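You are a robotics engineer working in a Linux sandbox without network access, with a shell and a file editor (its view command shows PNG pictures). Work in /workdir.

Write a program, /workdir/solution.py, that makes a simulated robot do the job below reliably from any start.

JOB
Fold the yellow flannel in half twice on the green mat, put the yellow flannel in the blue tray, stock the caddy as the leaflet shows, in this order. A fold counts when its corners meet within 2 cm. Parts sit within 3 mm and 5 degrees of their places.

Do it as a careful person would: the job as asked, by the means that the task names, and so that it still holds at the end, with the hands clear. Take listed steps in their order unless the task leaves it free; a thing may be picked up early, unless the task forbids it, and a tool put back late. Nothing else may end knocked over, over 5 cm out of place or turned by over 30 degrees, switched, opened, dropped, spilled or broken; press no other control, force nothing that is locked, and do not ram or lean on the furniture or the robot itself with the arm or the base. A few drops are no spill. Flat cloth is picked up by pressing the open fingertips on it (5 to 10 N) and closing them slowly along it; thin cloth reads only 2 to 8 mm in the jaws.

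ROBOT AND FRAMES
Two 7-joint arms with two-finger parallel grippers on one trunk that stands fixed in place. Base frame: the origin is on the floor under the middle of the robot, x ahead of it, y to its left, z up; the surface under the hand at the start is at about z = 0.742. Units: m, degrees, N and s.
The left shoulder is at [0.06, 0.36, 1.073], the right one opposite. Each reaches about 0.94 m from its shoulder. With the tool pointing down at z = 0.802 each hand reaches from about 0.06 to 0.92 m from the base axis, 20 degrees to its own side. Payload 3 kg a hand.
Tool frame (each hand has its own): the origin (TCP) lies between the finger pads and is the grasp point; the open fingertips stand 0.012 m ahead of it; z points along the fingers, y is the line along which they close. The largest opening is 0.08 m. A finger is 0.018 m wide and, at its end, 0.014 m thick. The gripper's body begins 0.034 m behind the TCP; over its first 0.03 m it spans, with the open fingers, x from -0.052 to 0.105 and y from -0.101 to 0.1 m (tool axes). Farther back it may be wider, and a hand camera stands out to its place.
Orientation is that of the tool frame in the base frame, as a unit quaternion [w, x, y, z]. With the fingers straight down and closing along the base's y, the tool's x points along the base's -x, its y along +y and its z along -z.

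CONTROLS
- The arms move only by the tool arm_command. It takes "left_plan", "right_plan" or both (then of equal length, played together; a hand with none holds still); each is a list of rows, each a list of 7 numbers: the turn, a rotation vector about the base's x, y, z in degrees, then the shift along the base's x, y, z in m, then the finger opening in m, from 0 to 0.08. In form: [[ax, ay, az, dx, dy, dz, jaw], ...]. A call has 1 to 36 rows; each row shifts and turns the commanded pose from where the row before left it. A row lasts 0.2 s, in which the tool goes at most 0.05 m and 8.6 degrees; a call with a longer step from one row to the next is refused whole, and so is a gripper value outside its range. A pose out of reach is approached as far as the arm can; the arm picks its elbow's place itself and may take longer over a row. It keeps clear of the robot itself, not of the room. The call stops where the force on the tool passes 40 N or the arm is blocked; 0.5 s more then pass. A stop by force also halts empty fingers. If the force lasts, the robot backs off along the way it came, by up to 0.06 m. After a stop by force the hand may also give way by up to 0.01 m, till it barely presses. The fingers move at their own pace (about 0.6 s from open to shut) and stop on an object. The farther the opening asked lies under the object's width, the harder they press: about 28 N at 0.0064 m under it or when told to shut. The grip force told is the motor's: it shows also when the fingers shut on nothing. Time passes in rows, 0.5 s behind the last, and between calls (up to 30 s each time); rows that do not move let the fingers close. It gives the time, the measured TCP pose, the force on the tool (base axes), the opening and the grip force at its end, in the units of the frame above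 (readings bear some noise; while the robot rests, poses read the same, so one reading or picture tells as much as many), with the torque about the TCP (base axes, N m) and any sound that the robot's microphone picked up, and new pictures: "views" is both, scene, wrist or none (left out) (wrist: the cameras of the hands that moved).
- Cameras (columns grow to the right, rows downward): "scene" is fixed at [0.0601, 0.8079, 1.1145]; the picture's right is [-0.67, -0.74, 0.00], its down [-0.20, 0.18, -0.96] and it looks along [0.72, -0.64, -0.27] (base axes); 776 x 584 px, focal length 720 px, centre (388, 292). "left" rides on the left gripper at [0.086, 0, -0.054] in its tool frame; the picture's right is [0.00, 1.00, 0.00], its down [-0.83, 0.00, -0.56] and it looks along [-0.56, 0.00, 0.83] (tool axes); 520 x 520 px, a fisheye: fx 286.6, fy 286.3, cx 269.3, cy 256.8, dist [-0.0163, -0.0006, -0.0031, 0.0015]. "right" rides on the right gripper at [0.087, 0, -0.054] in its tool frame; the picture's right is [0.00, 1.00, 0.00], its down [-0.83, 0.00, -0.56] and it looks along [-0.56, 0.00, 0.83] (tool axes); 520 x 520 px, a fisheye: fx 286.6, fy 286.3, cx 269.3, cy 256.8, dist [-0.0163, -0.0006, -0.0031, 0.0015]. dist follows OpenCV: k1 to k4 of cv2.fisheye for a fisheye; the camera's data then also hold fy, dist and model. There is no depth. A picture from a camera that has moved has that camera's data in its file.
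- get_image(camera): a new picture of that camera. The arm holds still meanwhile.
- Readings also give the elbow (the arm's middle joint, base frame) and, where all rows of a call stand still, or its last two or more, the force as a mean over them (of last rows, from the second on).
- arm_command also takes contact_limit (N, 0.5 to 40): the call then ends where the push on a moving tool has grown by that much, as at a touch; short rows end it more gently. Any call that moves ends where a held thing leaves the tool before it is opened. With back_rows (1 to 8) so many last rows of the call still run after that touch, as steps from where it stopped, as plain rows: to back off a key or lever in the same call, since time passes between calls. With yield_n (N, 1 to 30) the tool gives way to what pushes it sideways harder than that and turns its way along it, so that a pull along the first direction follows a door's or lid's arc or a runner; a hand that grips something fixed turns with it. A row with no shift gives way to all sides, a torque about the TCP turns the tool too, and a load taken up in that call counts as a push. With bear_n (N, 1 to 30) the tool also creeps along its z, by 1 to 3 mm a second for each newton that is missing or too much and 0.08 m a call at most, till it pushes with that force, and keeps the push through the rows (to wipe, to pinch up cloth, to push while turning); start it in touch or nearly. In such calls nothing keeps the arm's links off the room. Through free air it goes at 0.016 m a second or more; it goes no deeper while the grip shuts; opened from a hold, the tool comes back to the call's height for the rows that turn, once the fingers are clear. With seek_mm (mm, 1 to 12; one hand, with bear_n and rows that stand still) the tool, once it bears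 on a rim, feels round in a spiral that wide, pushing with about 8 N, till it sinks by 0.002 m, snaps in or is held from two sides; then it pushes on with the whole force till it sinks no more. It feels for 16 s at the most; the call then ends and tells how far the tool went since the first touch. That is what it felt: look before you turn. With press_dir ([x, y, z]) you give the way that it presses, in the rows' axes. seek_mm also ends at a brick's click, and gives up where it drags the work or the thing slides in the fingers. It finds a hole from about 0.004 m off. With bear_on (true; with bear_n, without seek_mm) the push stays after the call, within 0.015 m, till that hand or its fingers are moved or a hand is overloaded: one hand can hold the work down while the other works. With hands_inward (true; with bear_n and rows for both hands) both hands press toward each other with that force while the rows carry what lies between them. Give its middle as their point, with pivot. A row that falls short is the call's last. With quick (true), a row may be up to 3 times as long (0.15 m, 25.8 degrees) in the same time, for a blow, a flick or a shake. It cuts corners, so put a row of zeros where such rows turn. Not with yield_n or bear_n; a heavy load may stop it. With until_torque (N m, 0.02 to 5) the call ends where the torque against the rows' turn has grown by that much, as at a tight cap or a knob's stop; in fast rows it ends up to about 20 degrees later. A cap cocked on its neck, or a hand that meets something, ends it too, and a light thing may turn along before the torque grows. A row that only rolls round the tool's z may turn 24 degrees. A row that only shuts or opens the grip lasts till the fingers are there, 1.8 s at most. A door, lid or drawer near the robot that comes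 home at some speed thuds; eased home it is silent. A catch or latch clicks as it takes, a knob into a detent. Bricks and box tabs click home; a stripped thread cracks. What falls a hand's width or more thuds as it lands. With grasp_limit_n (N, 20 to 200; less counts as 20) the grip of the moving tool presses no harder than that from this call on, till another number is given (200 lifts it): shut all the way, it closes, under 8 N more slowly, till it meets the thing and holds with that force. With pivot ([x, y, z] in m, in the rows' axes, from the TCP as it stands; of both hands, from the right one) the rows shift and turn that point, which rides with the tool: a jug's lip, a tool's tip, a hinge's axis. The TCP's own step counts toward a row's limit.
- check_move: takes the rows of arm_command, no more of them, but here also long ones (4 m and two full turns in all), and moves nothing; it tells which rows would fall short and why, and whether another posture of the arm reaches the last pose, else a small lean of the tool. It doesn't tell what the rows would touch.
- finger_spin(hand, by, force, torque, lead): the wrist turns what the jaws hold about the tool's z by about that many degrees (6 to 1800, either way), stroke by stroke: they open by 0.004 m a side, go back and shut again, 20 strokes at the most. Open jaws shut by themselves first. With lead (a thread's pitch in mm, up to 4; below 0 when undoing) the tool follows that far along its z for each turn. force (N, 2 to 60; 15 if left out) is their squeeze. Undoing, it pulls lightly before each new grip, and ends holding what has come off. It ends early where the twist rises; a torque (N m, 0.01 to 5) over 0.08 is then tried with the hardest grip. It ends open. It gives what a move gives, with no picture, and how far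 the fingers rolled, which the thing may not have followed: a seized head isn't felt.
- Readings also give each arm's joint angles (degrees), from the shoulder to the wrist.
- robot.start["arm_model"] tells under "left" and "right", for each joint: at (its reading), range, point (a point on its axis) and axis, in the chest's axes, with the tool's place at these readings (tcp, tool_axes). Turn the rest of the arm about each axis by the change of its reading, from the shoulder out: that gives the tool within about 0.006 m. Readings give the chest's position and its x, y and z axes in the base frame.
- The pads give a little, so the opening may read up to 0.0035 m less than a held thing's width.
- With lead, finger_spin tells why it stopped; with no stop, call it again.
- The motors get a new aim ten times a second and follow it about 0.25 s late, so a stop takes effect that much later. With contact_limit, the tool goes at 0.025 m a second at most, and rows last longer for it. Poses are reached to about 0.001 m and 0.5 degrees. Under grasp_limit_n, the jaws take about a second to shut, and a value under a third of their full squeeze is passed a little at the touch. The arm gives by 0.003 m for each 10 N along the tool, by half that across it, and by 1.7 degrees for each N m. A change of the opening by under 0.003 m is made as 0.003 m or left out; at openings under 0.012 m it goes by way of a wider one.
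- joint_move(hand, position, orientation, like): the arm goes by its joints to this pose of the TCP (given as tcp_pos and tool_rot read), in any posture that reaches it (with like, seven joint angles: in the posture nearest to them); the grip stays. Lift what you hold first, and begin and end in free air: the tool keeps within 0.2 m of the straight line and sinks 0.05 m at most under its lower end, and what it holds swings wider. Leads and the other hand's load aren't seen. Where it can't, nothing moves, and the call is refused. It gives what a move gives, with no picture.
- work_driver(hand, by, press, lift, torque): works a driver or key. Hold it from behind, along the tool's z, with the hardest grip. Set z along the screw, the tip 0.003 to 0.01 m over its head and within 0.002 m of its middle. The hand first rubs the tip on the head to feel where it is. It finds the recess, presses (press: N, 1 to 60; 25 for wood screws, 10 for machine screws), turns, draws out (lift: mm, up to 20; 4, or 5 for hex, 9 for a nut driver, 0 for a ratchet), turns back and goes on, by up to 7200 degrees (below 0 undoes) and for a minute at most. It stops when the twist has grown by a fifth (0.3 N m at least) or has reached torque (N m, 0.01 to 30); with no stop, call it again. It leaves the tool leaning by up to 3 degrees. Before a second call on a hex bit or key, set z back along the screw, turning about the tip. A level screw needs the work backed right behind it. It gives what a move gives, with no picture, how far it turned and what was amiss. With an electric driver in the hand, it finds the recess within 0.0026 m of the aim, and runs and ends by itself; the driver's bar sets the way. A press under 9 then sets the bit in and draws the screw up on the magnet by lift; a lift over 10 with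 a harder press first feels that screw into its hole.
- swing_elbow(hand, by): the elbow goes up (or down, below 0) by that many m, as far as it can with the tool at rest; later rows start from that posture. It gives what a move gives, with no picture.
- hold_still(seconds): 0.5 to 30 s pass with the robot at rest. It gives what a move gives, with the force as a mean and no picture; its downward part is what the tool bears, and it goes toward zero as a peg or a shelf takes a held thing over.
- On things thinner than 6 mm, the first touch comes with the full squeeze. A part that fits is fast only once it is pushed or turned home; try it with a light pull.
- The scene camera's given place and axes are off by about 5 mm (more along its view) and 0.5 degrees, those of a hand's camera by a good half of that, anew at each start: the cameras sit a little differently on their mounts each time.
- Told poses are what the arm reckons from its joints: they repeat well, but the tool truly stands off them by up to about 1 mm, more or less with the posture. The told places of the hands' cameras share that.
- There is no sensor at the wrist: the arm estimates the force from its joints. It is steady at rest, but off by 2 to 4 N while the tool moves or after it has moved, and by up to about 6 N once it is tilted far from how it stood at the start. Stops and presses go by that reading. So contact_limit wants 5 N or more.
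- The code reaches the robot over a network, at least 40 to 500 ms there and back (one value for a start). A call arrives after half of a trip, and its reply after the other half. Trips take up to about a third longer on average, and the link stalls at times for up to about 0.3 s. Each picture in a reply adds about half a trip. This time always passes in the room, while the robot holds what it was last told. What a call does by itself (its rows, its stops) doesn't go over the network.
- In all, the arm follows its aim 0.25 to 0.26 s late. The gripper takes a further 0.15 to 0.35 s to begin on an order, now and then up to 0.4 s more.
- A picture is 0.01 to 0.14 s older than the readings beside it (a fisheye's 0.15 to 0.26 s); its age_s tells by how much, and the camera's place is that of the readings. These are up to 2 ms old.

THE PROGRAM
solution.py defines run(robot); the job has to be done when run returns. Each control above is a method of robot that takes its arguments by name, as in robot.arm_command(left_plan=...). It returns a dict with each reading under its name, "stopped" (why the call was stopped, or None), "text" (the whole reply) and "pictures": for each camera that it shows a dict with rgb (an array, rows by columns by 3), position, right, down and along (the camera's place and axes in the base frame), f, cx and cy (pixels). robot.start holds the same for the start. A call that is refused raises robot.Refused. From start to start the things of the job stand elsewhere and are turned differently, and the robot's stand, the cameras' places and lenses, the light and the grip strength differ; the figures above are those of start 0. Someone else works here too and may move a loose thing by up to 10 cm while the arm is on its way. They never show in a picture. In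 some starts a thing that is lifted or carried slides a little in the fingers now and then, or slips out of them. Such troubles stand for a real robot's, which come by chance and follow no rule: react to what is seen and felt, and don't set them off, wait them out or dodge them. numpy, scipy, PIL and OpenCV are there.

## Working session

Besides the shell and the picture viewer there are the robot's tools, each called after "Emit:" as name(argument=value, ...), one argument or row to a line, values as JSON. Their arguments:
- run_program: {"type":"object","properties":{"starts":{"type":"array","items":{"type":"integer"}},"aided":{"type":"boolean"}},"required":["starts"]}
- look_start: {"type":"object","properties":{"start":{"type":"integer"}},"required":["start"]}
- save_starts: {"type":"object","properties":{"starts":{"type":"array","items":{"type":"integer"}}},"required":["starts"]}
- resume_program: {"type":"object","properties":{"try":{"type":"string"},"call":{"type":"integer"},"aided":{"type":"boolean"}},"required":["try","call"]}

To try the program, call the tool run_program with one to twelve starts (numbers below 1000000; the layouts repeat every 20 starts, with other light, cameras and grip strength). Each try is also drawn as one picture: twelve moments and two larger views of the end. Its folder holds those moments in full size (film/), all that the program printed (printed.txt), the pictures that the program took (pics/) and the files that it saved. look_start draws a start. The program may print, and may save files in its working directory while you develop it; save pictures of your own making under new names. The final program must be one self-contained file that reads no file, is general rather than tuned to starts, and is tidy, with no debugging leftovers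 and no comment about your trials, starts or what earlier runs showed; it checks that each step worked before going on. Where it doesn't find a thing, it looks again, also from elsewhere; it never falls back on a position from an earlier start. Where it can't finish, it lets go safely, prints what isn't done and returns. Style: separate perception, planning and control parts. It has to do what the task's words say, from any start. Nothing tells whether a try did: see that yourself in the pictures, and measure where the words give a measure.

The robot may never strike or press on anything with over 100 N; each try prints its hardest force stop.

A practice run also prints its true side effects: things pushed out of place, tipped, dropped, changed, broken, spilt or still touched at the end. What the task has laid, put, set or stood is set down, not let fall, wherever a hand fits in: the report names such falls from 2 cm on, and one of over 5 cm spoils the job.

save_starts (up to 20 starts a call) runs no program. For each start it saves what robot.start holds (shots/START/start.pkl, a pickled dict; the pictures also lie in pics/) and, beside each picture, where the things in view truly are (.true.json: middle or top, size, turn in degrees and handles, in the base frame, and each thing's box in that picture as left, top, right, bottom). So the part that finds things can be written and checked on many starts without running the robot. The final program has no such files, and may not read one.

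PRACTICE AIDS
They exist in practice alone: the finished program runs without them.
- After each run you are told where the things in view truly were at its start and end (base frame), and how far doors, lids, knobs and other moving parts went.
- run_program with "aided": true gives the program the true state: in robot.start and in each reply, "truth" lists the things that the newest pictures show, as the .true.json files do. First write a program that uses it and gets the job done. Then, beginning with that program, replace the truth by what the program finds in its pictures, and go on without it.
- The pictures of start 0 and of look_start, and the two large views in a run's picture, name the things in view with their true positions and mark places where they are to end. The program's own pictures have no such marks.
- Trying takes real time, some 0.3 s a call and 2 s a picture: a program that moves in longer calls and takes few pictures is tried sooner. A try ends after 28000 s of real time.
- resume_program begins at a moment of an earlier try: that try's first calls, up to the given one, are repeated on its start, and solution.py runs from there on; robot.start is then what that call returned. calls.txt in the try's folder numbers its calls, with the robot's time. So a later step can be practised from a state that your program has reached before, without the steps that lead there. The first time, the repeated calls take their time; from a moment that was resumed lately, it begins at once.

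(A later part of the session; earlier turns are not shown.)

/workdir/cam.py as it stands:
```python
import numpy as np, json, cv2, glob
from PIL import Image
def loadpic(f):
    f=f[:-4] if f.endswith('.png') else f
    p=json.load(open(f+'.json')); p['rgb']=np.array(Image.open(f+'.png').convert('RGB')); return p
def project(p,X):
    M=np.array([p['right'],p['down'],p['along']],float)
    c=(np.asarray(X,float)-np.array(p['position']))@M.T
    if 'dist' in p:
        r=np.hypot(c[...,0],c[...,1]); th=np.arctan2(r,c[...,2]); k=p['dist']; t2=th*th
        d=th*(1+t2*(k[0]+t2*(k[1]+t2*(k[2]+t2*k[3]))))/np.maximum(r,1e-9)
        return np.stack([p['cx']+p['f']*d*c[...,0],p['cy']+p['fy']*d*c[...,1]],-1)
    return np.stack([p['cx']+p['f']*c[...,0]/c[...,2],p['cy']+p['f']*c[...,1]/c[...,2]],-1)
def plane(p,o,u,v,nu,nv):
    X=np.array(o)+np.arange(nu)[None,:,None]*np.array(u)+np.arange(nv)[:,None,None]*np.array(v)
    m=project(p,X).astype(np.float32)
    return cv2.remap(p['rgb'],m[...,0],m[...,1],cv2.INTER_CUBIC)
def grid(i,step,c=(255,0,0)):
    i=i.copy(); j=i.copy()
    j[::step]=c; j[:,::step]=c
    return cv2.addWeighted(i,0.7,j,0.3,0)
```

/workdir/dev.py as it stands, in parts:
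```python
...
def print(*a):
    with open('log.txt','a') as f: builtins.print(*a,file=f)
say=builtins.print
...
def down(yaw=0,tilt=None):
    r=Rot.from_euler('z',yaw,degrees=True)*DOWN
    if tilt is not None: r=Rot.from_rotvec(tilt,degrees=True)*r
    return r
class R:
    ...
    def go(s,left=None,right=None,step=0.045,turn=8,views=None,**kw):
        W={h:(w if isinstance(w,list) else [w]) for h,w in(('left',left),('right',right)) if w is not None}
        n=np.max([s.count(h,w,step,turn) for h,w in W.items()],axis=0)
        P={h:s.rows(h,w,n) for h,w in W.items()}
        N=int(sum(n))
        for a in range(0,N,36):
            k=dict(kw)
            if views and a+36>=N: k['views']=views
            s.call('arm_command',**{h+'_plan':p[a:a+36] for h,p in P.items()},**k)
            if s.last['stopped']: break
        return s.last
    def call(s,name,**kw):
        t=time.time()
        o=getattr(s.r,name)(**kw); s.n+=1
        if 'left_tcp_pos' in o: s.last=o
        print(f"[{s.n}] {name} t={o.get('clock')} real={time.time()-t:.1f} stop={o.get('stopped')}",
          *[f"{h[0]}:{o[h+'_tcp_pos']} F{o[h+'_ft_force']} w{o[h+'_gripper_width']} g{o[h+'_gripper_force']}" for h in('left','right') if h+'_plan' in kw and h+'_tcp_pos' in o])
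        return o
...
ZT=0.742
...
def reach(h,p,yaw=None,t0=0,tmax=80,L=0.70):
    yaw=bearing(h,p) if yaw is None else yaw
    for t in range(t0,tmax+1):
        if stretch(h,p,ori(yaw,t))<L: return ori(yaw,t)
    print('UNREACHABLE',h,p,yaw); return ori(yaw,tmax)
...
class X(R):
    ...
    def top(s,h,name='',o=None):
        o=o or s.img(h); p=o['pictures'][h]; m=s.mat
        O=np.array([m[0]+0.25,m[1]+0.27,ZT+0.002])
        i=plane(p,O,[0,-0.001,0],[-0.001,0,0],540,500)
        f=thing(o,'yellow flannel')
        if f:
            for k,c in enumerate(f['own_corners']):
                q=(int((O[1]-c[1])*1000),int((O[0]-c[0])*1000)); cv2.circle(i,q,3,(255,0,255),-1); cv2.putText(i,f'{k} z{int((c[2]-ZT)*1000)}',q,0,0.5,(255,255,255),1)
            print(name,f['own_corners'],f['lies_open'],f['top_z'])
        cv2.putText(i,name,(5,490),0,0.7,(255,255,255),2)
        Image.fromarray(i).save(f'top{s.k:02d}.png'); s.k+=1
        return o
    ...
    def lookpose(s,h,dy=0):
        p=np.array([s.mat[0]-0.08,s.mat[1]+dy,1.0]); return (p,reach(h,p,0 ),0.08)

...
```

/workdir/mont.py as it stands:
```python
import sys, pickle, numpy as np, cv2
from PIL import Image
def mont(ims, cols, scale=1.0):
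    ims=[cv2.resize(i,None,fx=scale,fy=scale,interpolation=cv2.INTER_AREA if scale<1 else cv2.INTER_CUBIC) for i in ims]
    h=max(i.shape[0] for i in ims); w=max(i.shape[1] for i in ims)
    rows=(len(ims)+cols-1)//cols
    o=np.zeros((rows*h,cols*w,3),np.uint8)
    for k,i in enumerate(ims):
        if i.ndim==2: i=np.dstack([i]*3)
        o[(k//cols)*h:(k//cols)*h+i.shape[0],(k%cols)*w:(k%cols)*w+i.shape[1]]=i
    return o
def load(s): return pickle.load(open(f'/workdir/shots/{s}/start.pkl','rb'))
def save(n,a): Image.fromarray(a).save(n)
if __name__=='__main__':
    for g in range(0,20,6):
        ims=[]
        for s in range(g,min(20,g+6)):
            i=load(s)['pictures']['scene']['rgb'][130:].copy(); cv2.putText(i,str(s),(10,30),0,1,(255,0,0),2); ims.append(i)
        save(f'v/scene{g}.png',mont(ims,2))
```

Emit:
resume_program(
  try="006_start16",
  call=37,
  aided=true,
)

```text
start 16: the program ran to its end; ended at 161 s after 29 calls; force stops 0; side effects: none; picture: runs/007_start16/film.png
truly, at the start (base frame, m): yellow flannel middle [0.71, -0.179, 0.763], its own corners [[0.667, -0.08, 0.743], [0.755, -0.17, 0.743], [0.656, -0.277, 0.743], [0.766, -0.172, 0.773]], 20% lying open; green mat top [0.758, -0.12, 0.742], turned -90.0 degrees; tray top [0.728, -0.46, 0.744], turned -90.0 degrees; polishing caddy middle [0.844, 0.282, 0.756], turned -105.0 degrees; polish bottle middle [0.718, 0.316, 0.783], turned -35.0 degrees; large felt bob middle [0.679, 0.244, 0.771], turned -51.0 degrees; small felt bob middle [0.682, 0.125, 0.773], turned 137.0 degrees; compound bar middle [0.593, 0.26, 0.767], turned -9.0 degrees; compound bar middle [0.585, 0.2, 0.767], turned 28.0 degrees; compound bar middle [0.796, 0.129, 0.767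], turned -141.0 degrees; blue tray middle [0.728, -0.46, 0.755], turned -90.0 degrees
truly, at the end (base frame, m): yellow flannel middle [0.695, -0.108, 0.749], its own corners [[0.844, 0.02, 0.752], [0.769, -0.241, 0.743], [0.649, -0.264, 0.743], [0.624, 0.0, 0.746]], 60% lying open; green mat top [0.758, -0.12, 0.742], turned -90.0 degrees; tray top [0.728, -0.46, 0.744], turned -90.0 degrees; polishing caddy middle [0.844, 0.282, 0.756], turned -105.0 degrees; polish bottle middle [0.718, 0.316, 0.783], turned -35.0 degrees; large felt bob middle [0.679, 0.244, 0.771], turned -51.0 degrees; small felt bob middle [0.682, 0.125, 0.773], turned 137.0 degrees; compound bar middle [0.593, 0.26, 0.767], turned -9.0 degrees; compound bar middle [0.585, 0.2, 0.767], turned 28.0 degrees; compound bar middle [0.796, 0.129, 0.767], turned -141.0 degrees; blue tray middle [0.728, -0.46, 0.755], turned -90.0 degrees
(0.8, 0.0) 0.0
(0.74, -0.02) 0.0
(0.8, -0.06) 0.0021
(0.75, -0.06) 0.0021
```

```bash
cd /workdir; grep -E '^\[' runs/007_start16/log.txt | sed -E 's/arm_command //; s/stop=None//; s/real=[0-9.]+ //' | cut -c1-100; python3 -c "
from mont import *; import glob
ims=[np.array(Image.open(f))[260:460,110:430] for f in sorted(glob.glob('runs/007_start16/pics/*_left.png'))][-20:]
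save('v/a.png',mont(ims,5,1.1))"
```

```text
[1] t=109.2  r:[0.5502, -0.3975, 0.9507] F[-1.0, -0.8, -0.8] w0.0801 g0.1
[2] t=112.8  l:[0.7996, 0.0015, 0.7622] F[-0.9, -0.5, 0.8] w0.04 g0.0
[3] t=114.2  l:[0.8001, 0.001, 0.7573] F[-2.2, 0.6, 4.3] w0.04 g0.9
[4] t=115.5  l:[0.8005, 0.0023, 0.7571] F[-2.0, 1.6, 5.5] w0.0265 g1.1
[5] t=117.0  l:[0.8003, 0.0024, 0.7571] F[-1.6, 1.3, 4.7] w0.0125 g0.5
[6] t=118.7  l:[0.8003, 0.001, 0.7569] F[-2.6, 0.8, 5.3] w0.0 g26.8
[7] t=119.7  l:[0.7997, -0.0003, 0.774] F[-1.6, -0.6, 0.5] w0.0 g27.0
[8] t=123.3  l:[0.8002, -0.0001, 0.806] F[-1.1, 0.2, 2.0] w0.0499 g0.0
[9] t=125.0  l:[0.7401, -0.0195, 0.7617] F[-0.9, 1.2, 0.9] w0.04 g0.0
[10] t=126.4  l:[0.7398, -0.0195, 0.7561] F[-0.5, 1.3, -0.1] w0.04 g0.1
[11] t=128.6  l:[0.7399, -0.0195, 0.7563] F[-0.3, 1.2, 0.1] w0.0229 g0.1
[12] t=130.2  l:[0.7399, -0.0195, 0.7563] F[-0.3, 1.1, 0.1] w0.014 g0.1
[13] t=132.5  l:[0.7399, -0.0195, 0.7563] F[-0.3, 1.2, 0.1] w0.0 g26.3
[14] t=133.3  l:[0.7393, -0.0208, 0.7751] F[0.1, 1.8, -1.1] w0.0 g27.0
[15] t=136.0  l:[0.7405, -0.0192, 0.8062] F[0.1, 1.3, -0.8] w0.0499 g0.0
[16] t=137.8  l:[0.7998, -0.061, 0.763] F[-2.3, -0.4, 0.9] w0.04 g0.0
[17] t=139.2  l:[0.8001, -0.061, 0.7575] F[-7.5, 2.2, 10.9] w0.0403 g0.4
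[18] t=141.4  l:[0.8004, -0.0612, 0.7575] F[-1.3, -1.7, 6.5] w0.0265 g0.1
[19] t=143.3  l:[0.8008, -0.0601, 0.7578] F[-2.5, -0.8, 7.0] w0.013 g1.4
[20] t=145.3  l:[0.8007, -0.0613, 0.7576] F[-1.6, -2.7, 6.0] w0.0021 g33.5
[21] t=146.4  l:[0.7992, -0.0586, 0.7709] F[-2.8, -1.3, 0.5] w0.0021 g33.6
[22] t=149.5  l:[0.7996, -0.0609, 0.8059] F[-1.9, -0.1, 1.2] w0.0499 g0.1
[23] t=151.1  l:[0.7504, -0.0594, 0.7619] F[-1.5, 1.0, 0.9] w0.025 g0.1
[24] t=152.5  l:[0.7506, -0.0595, 0.757] F[-1.1, 0.9, 2.3] w0.025 g0.2
[25] t=154.1  l:[0.7507, -0.0594, 0.757] F[-1.2, 0.8, 2.2] w0.0151 g0.0
[26] t=155.8  l:[0.7507, -0.0594, 0.757] F[-1.1, 0.8, 2.2] w0.0083 g0.0
[27] t=157.2  l:[0.7506, -0.0595, 0.757] F[-1.2, 1.0, 2.2] w0.0021 g18.3
[28] t=158.1  l:[0.7494, -0.0599, 0.7751] F[-0.5, 0.8, 0.2] w0.0021 g18.9
[29] t=161.0  l:[0.75, -0.0603, 0.8066] F[-0.4, -0.8, -0.1] w0.0351 g0.2
```

View /workdir/v/a.png

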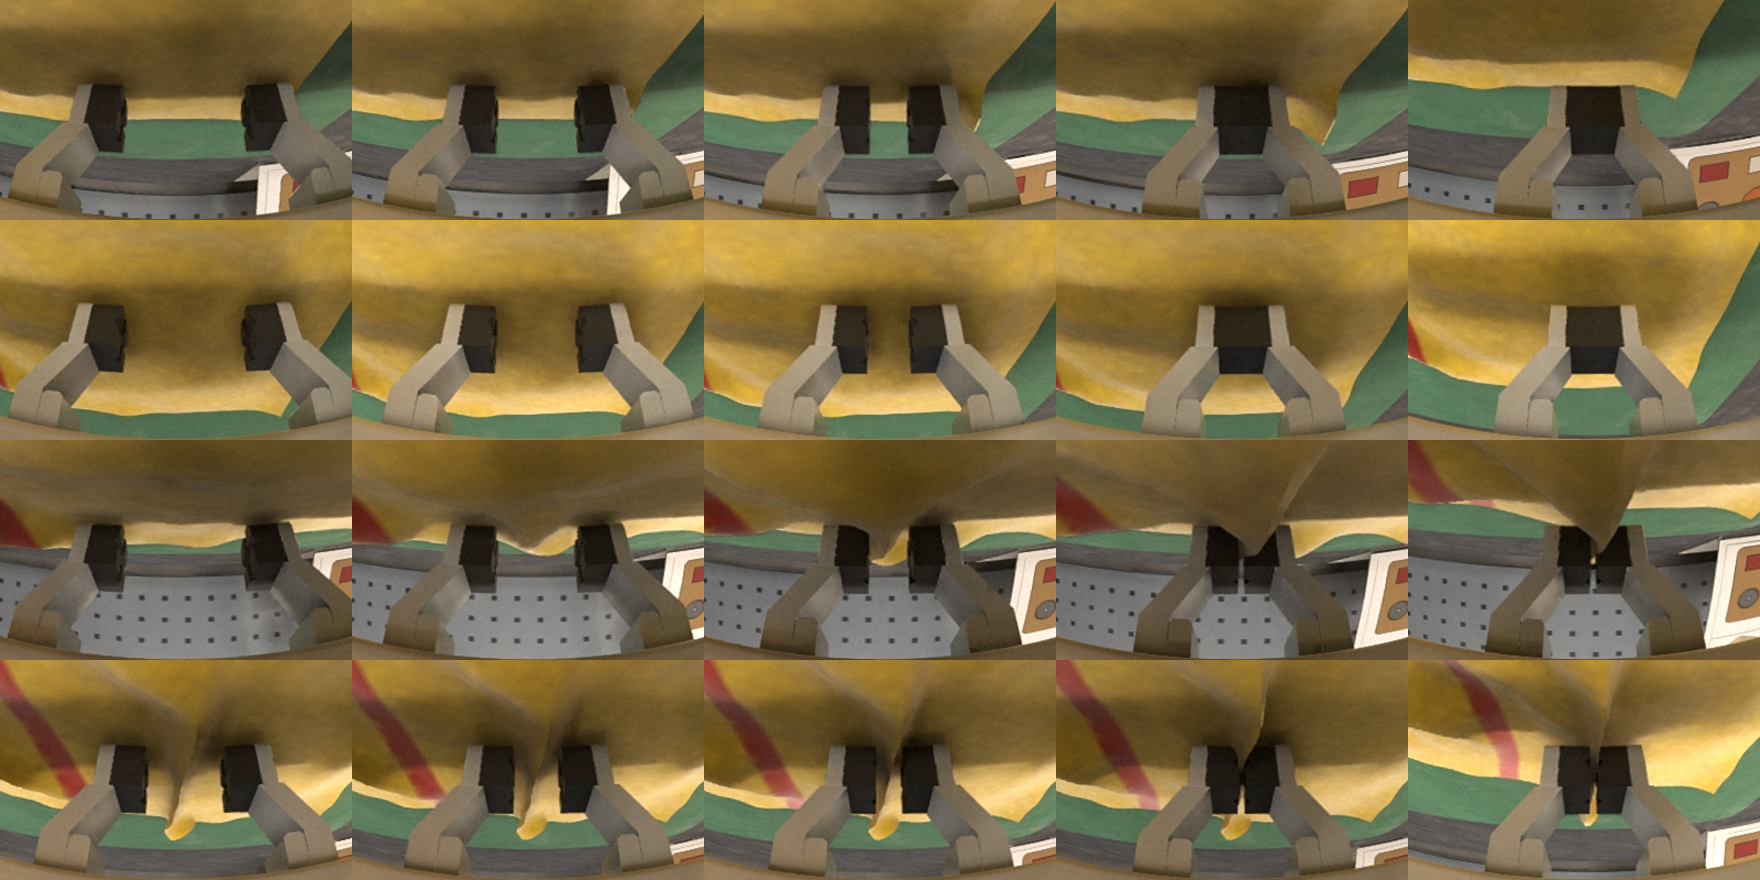

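```bash
cd /workdir; cat > solution.py <<'E'
import sys; sys.path.insert(0,'/workdir')
from dev import *
def run(robot):
    r=X(robot); m=r.mat=np.array([0.758,-0.12,0.742])
    r.go(left=([0.55,0.3,0.95],down(0),0.08))
    rng=np.random.default_rng(0)
    h='right'
    for F in (7,10,14):
      for jaw,n in ((0.03,5),(0.05,8),(0.03,1),(0.05,1)):
       for rep in range(2):
        xy=np.array([0.765,-0.03])+rng.uniform(-1,1,2)*[0.04,0.015]
        p=np.array([xy[0],xy[1],ZT+0.014]); rot=reach(h,p,rng.uniform(-10,50),t0=int(rng.uniform(0,15)),tmax=30)
        r.go(**{h:[(p+[0,0,0.03],rot,jaw),(p+[0,0,0.003],rot,jaw)]})
        o=r.call('arm_command',**{h+'_plan':[[0,0,0,0,0,0,jaw]]*7},bear_n=F,press_dir=[0,0,-1])
        f1=o[h+'_mean force'][2]; z=o[h+'_tcp_pos'][2]; t0=o['clock']
        o=r.call('arm_command',**{h+'_plan':[[0,0,0,0,0,0,j] for j in np.linspace(jaw,0,n+1)[1:]]+[[0]*7]})
        say(F,jaw,n,'F',f1,o[h+'_ft_force'][2],z,round(o['clock']-t0,1),'w',o[h+'_gripper_width'])
        r.call('arm_command',**{h+'_plan':[[0,0,0,0,0,0,jaw+0.004]]})
        r.jaw[h]=jaw+0.004
        r.go(**{h:(p+[0,0,0.03],rot,None)})
    r.go(right=r.lookpose('right')); r.top('right')
E
```

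```text
(no output)
```

Emit:
resume_program(
  try="006_start16",
  call=37,
  aided=true,
)

```text
start 16: the program ran to its end; ended at 397 s after 123 calls; force stops 0; side effects: none; picture: runs/008_start16/film.png
truly, at the start (base frame, m): yellow flannel middle [0.71, -0.179, 0.763], its own corners [[0.667, -0.08, 0.743], [0.755, -0.17, 0.743], [0.656, -0.277, 0.743], [0.766, -0.172, 0.773]], 20% lying open; green mat top [0.758, -0.12, 0.742], turned -90.0 degrees; tray top [0.728, -0.46, 0.744], turned -90.0 degrees; polishing caddy middle [0.844, 0.282, 0.756], turned -105.0 degrees; polish bottle middle [0.718, 0.316, 0.783], turned -35.0 degrees; large felt bob middle [0.679, 0.244, 0.771], turned -51.0 degrees; small felt bob middle [0.682, 0.125, 0.773], turned 137.0 degrees; compound bar middle [0.593, 0.26, 0.767], turned -9.0 degrees; compound bar middle [0.585, 0.2, 0.767], turned 28.0 degrees; compound bar middle [0.796, 0.129, 0.767], turned -141.0 degrees; blue tray middle [0.728, -0.46, 0.755], turned -90.0 degrees
truly, at the end (base frame, m): yellow flannel middle [0.706, -0.094, 0.75], its own corners [[0.864, -0.002, 0.753], [0.784, -0.226, 0.743], [0.651, -0.263, 0.743], [0.633, -0.002, 0.743]], 53% lying open; green mat top [0.758, -0.12, 0.742], turned -90.0 degrees; tray top [0.728, -0.46, 0.744], turned -90.0 degrees; polishing caddy middle [0.844, 0.282, 0.756], turned -105.0 degrees; polish bottle middle [0.718, 0.316, 0.783], turned -35.0 degrees; large felt bob middle [0.679, 0.244, 0.771], turned -51.0 degrees; small felt bob middle [0.682, 0.125, 0.773], turned 137.0 degrees; compound bar middle [0.593, 0.26, 0.767], turned -9.0 degrees; compound bar middle [0.585, 0.2, 0.767], turned 28.0 degrees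; compound bar middle [0.796, 0.129, 0.767], turned -141.0 degrees; blue tray middle [0.728, -0.46, 0.755], turned -90.0 degrees
7 0.03 5 F 5.75 7.4 0.7568 4.4 w 0.0021
7 0.03 5 F 6.33 3.7 0.7577 3.4 w 0.0018
7 0.05 8 F 6.19 6.9 0.7567 4.1 w 0.0026
7 0.05 8 F 6.06 5.0 0.7573 4.8 w 0.0034
7 0.03 1 F 5.61 6.5 0.7578 5.8 w 0.0029
7 0.03 1 F 5.41 4.8 0.758 5.8 w 0.0029
7 0.05 1 F 6.63 5.7 0.7581 5.8 w 0.0044
7 0.05 1 F 5.6 5.6 0.7572 5.8 w 0.0034
10 0.03 5 F 8.73 9.2 0.7566 2.6 w 0.0018
10 0.03 5 F 8.08 8.0 0.7575 7.4 w 0.0023
10 0.05 8 F 8.7 7.3 0.7574 3.2 w 0.0026
10 0.05 8 F 8.81 6.9 0.7579 9.1 w 0.0078
10 0.03 1 F 8.96 7.5 0.757 5.8 w 0.0029
10 0.03 1 F 7.88 7.8 0.7579 2.2 w 0.0018
10 0.05 1 F 8.25 8.4 0.7566 2.8 w 0.0034
10 0.05 1 F 8.4 8.3 0.7581 5.8 w 0.0047
14 0.03 5 F 12.53 10.0 0.7583 7.6 w 0.0042
14 0.03 5 F 13.11 13.0 0.7586 3.0 w 0.0
14 0.05 8 F 12.01 7.6 0.7572 8.4 w 0.0057
14 0.05 8 F 12.47 2.7 0.7574 1.6 w 0.0356
14 0.03 1 F 12.39 11.5 0.7589 5.9 w 0.0026
14 0.03 1 F 11.61 13.4 0.7583 5.8 w 0.0042
14 0.05 1 F 12.67 11.6 0.758 5.8 w 0.0049
14 0.05 1 F 11.9 9.0 0.7579 5.9 w 0.0044
```

```bash
cd /workdir; python3 -c "
import json,pickle,numpy as np
from cam import *; from mont import *
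import matplotlib
" 2>&1 | tail -1; which gcc cc; python3 - <<'E'
import json,pickle,numpy as np
from cam import *; from mont import *
S={'l':np.array([0.06,0.36]),'r':np.array([0.06,-0.36])}
pts={}
for s in range(20):
    T={}
    for c in('scene','left','right'):
        for t in json.load(open(f'shots/{s}/pics/000_{c}.true.json'))['things']: T[(t['name'],tuple(t.get('centre',[0])))]=t
    cad=[t for t in T.values() if t['name']=='polishing caddy'][0]; a=np.radians(cad['yaw']); R=np.array([[np.cos(a),-np.sin(a)],[np.sin(a),np.cos(a)]])
    H=[np.array(cad['centre'][:2])+R@[u,v] for u,v in((0.069,0.022),(0,0.022),(-0.069,0.022),(0.066,-0.036),(0,-0.036),(-0.066,-0.036))]
    P=[t for t in T.values() if t['name'] in('polish bottle','large felt bob','small felt bob','compound bar')]
    lf=[(t['centre'],t['yaw']) for t in T.values() if t['name']=='leaflet']
    mat=[t for t in T.values() if t['name']=='green mat'][0]['top']
    print(s,'holes',[round(float(np.linalg.norm(h-S['l'])),3) for h in H],'maxpart',max(round(float(np.linalg.norm(t['centre'][:2]-S['l'])),3) for t in P),'nearest dy',round(min(t['centre'][1] for t in P)-mat[1],3),lf)
    d=load(s)
    for c in ('left','right'):
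        p=d['pictures'][c]
        for t in json.load(open(f'shots/{s}/pics/000_{c}.true.json'))['things']:
            if 'box' in t and t['name']!='leaflet':
                x0,y0,x1,y1=t['box']
                if min(x0,y0)<30 or x1>490 or y1>330: continue
                w,h=x1-x0,y1-y0
                cr=p['rgb'][y0+h//3:y1-h//3,x0+w//3:x1-w//3].reshape(-1,3)
                pts.setdefault(t['name'],[]).append(cr[np.random.choice(len(cr),40)])
            if t['name']=='green mat':
                q=project(p,np.array(t['top'])+[-0.16,0,0]).astype(int)
                if 30<q[0]<490 and 30<q[1]<330: pts.setdefault('mat',[]).append(p['rgb'][q[1]-3:q[1]+3,q[0]-3:q[0]+3].reshape(-1,3))
im=np.full((900,1200,3),255,np.uint8)
col={'yellow flannel':(200,200,0),'polishing caddy':(120,60,0),'large felt bob':(255,120,0),'small felt bob':(100,100,100),'compound bar':(255,0,255),'blue tray':(0,0,255),'mat':(0,180,0),'polish bottle':(0,200,200)}
for n,v in pts.items():
    v=np.vstack(v).astype(float)+2
    a=np.log(v[:,0]/v[:,1]); b=np.log(v[:,2]/v[:,1])
    for x,y in zip(a,b): cv2.circle(im,(int(500+x*400),int(300-y*280)),1,col[n],-1)
for k in np.arange(-1,1.6,0.25):
    cv2.line(im,(int(500+k*400),0),(int(500+k*400),900),(220,220,220)); cv2.putText(im,f'{k:.2f}',(int(500+k*400),890),0,0.4,(0,0,0))
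for k in np.arange(-2,1.1,0.25):
    cv2.line(im,(0,int(300-k*280)),(1200,int(300-k*280)),(220,220,220)); cv2.putText(im,f'{k:.2f}',(0,int(300-k*280)),0,0.4,(0,0,0))
save('v/a.png',im)
E
```

```text
ModuleNotFoundError: No module named 'matplotlib'
0 holes [0.769, 0.78, 0.796, 0.827, 0.837, 0.851] maxpart 0.692 nearest dy 0.259 []
1 holes [0.785, 0.816, 0.852, 0.734, 0.766, 0.803] maxpart 0.653 nearest dy 0.263 []
2 holes [0.766, 0.774, 0.788, 0.824, 0.832, 0.844] maxpart 0.681 nearest dy 0.277 []
3 holes [0.895, 0.834, 0.775, 0.92, 0.864, 0.81] maxpart 0.845 nearest dy 0.165 []
4 holes [0.839, 0.79, 0.743, 0.877, 0.832, 0.79] maxpart 0.759 nearest dy 0.261 []
5 holes [0.806, 0.818, 0.835, 0.749, 0.761, 0.779] maxpart 0.675 nearest dy 0.26 []
6 holes [0.858, 0.831, 0.809, 0.804, 0.777, 0.754] maxpart 0.632 nearest dy 0.267 []
7 holes [0.823, 0.795, 0.771, 0.77, 0.741, 0.717] maxpart 0.892 nearest dy 0.268 []
8 holes [0.827, 0.792, 0.76, 0.778, 0.741, 0.709] maxpart 0.842 nearest dy 0.269 []
9 holes [0.74, 0.793, 0.848, 0.781, 0.83, 0.881] maxpart 0.672 nearest dy 0.27 []
10 holes [0.706, 0.731, 0.762, 0.762, 0.784, 0.812] maxpart 0.732 nearest dy 0.275 []
11 holes [0.727, 0.786, 0.847, 0.762, 0.817, 0.873] maxpart 0.751 nearest dy 0.307 []
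12 holes [0.844, 0.812, 0.783, 0.893, 0.864, 0.839] maxpart 0.685 nearest dy 0.228 []
13 holes [0.758, 0.824, 0.89, 0.745, 0.81, 0.874] maxpart 0.738 nearest dy 0.275 []
14 holes [0.835, 0.768, 0.702, 0.848, 0.786, 0.724] maxpart 0.649 nearest dy 0.224 []
15 holes [0.802, 0.756, 0.714, 0.843, 0.802, 0.764] maxpart 0.746 nearest dy 0.245 []
16 holes [0.802, 0.81, 0.823, 0.744, 0.752, 0.766] maxpart 0.771 nearest dy 0.245 []
17 holes [0.818, 0.811, 0.81, 0.76, 0.753, 0.752] maxpart 0.897 nearest dy 0.233 []
18 holes [0.73, 0.794, 0.859, 0.713, 0.776, 0.839] maxpart 0.759 nearest dy 0.225 []
19 holes [0.713, 0.775, 0.839, 0.743, 0.801, 0.86] maxpart 0.718 nearest dy 0.294 []which: no gcc in (/usr/local/sbin:/usr/local/bin:/usr/sbin:/usr/bin:/sbin:/bin)
which: no cc in (/usr/local/sbin:/usr/local/bin:/usr/sbin:/usr/bin:/sbin:/bin)
```

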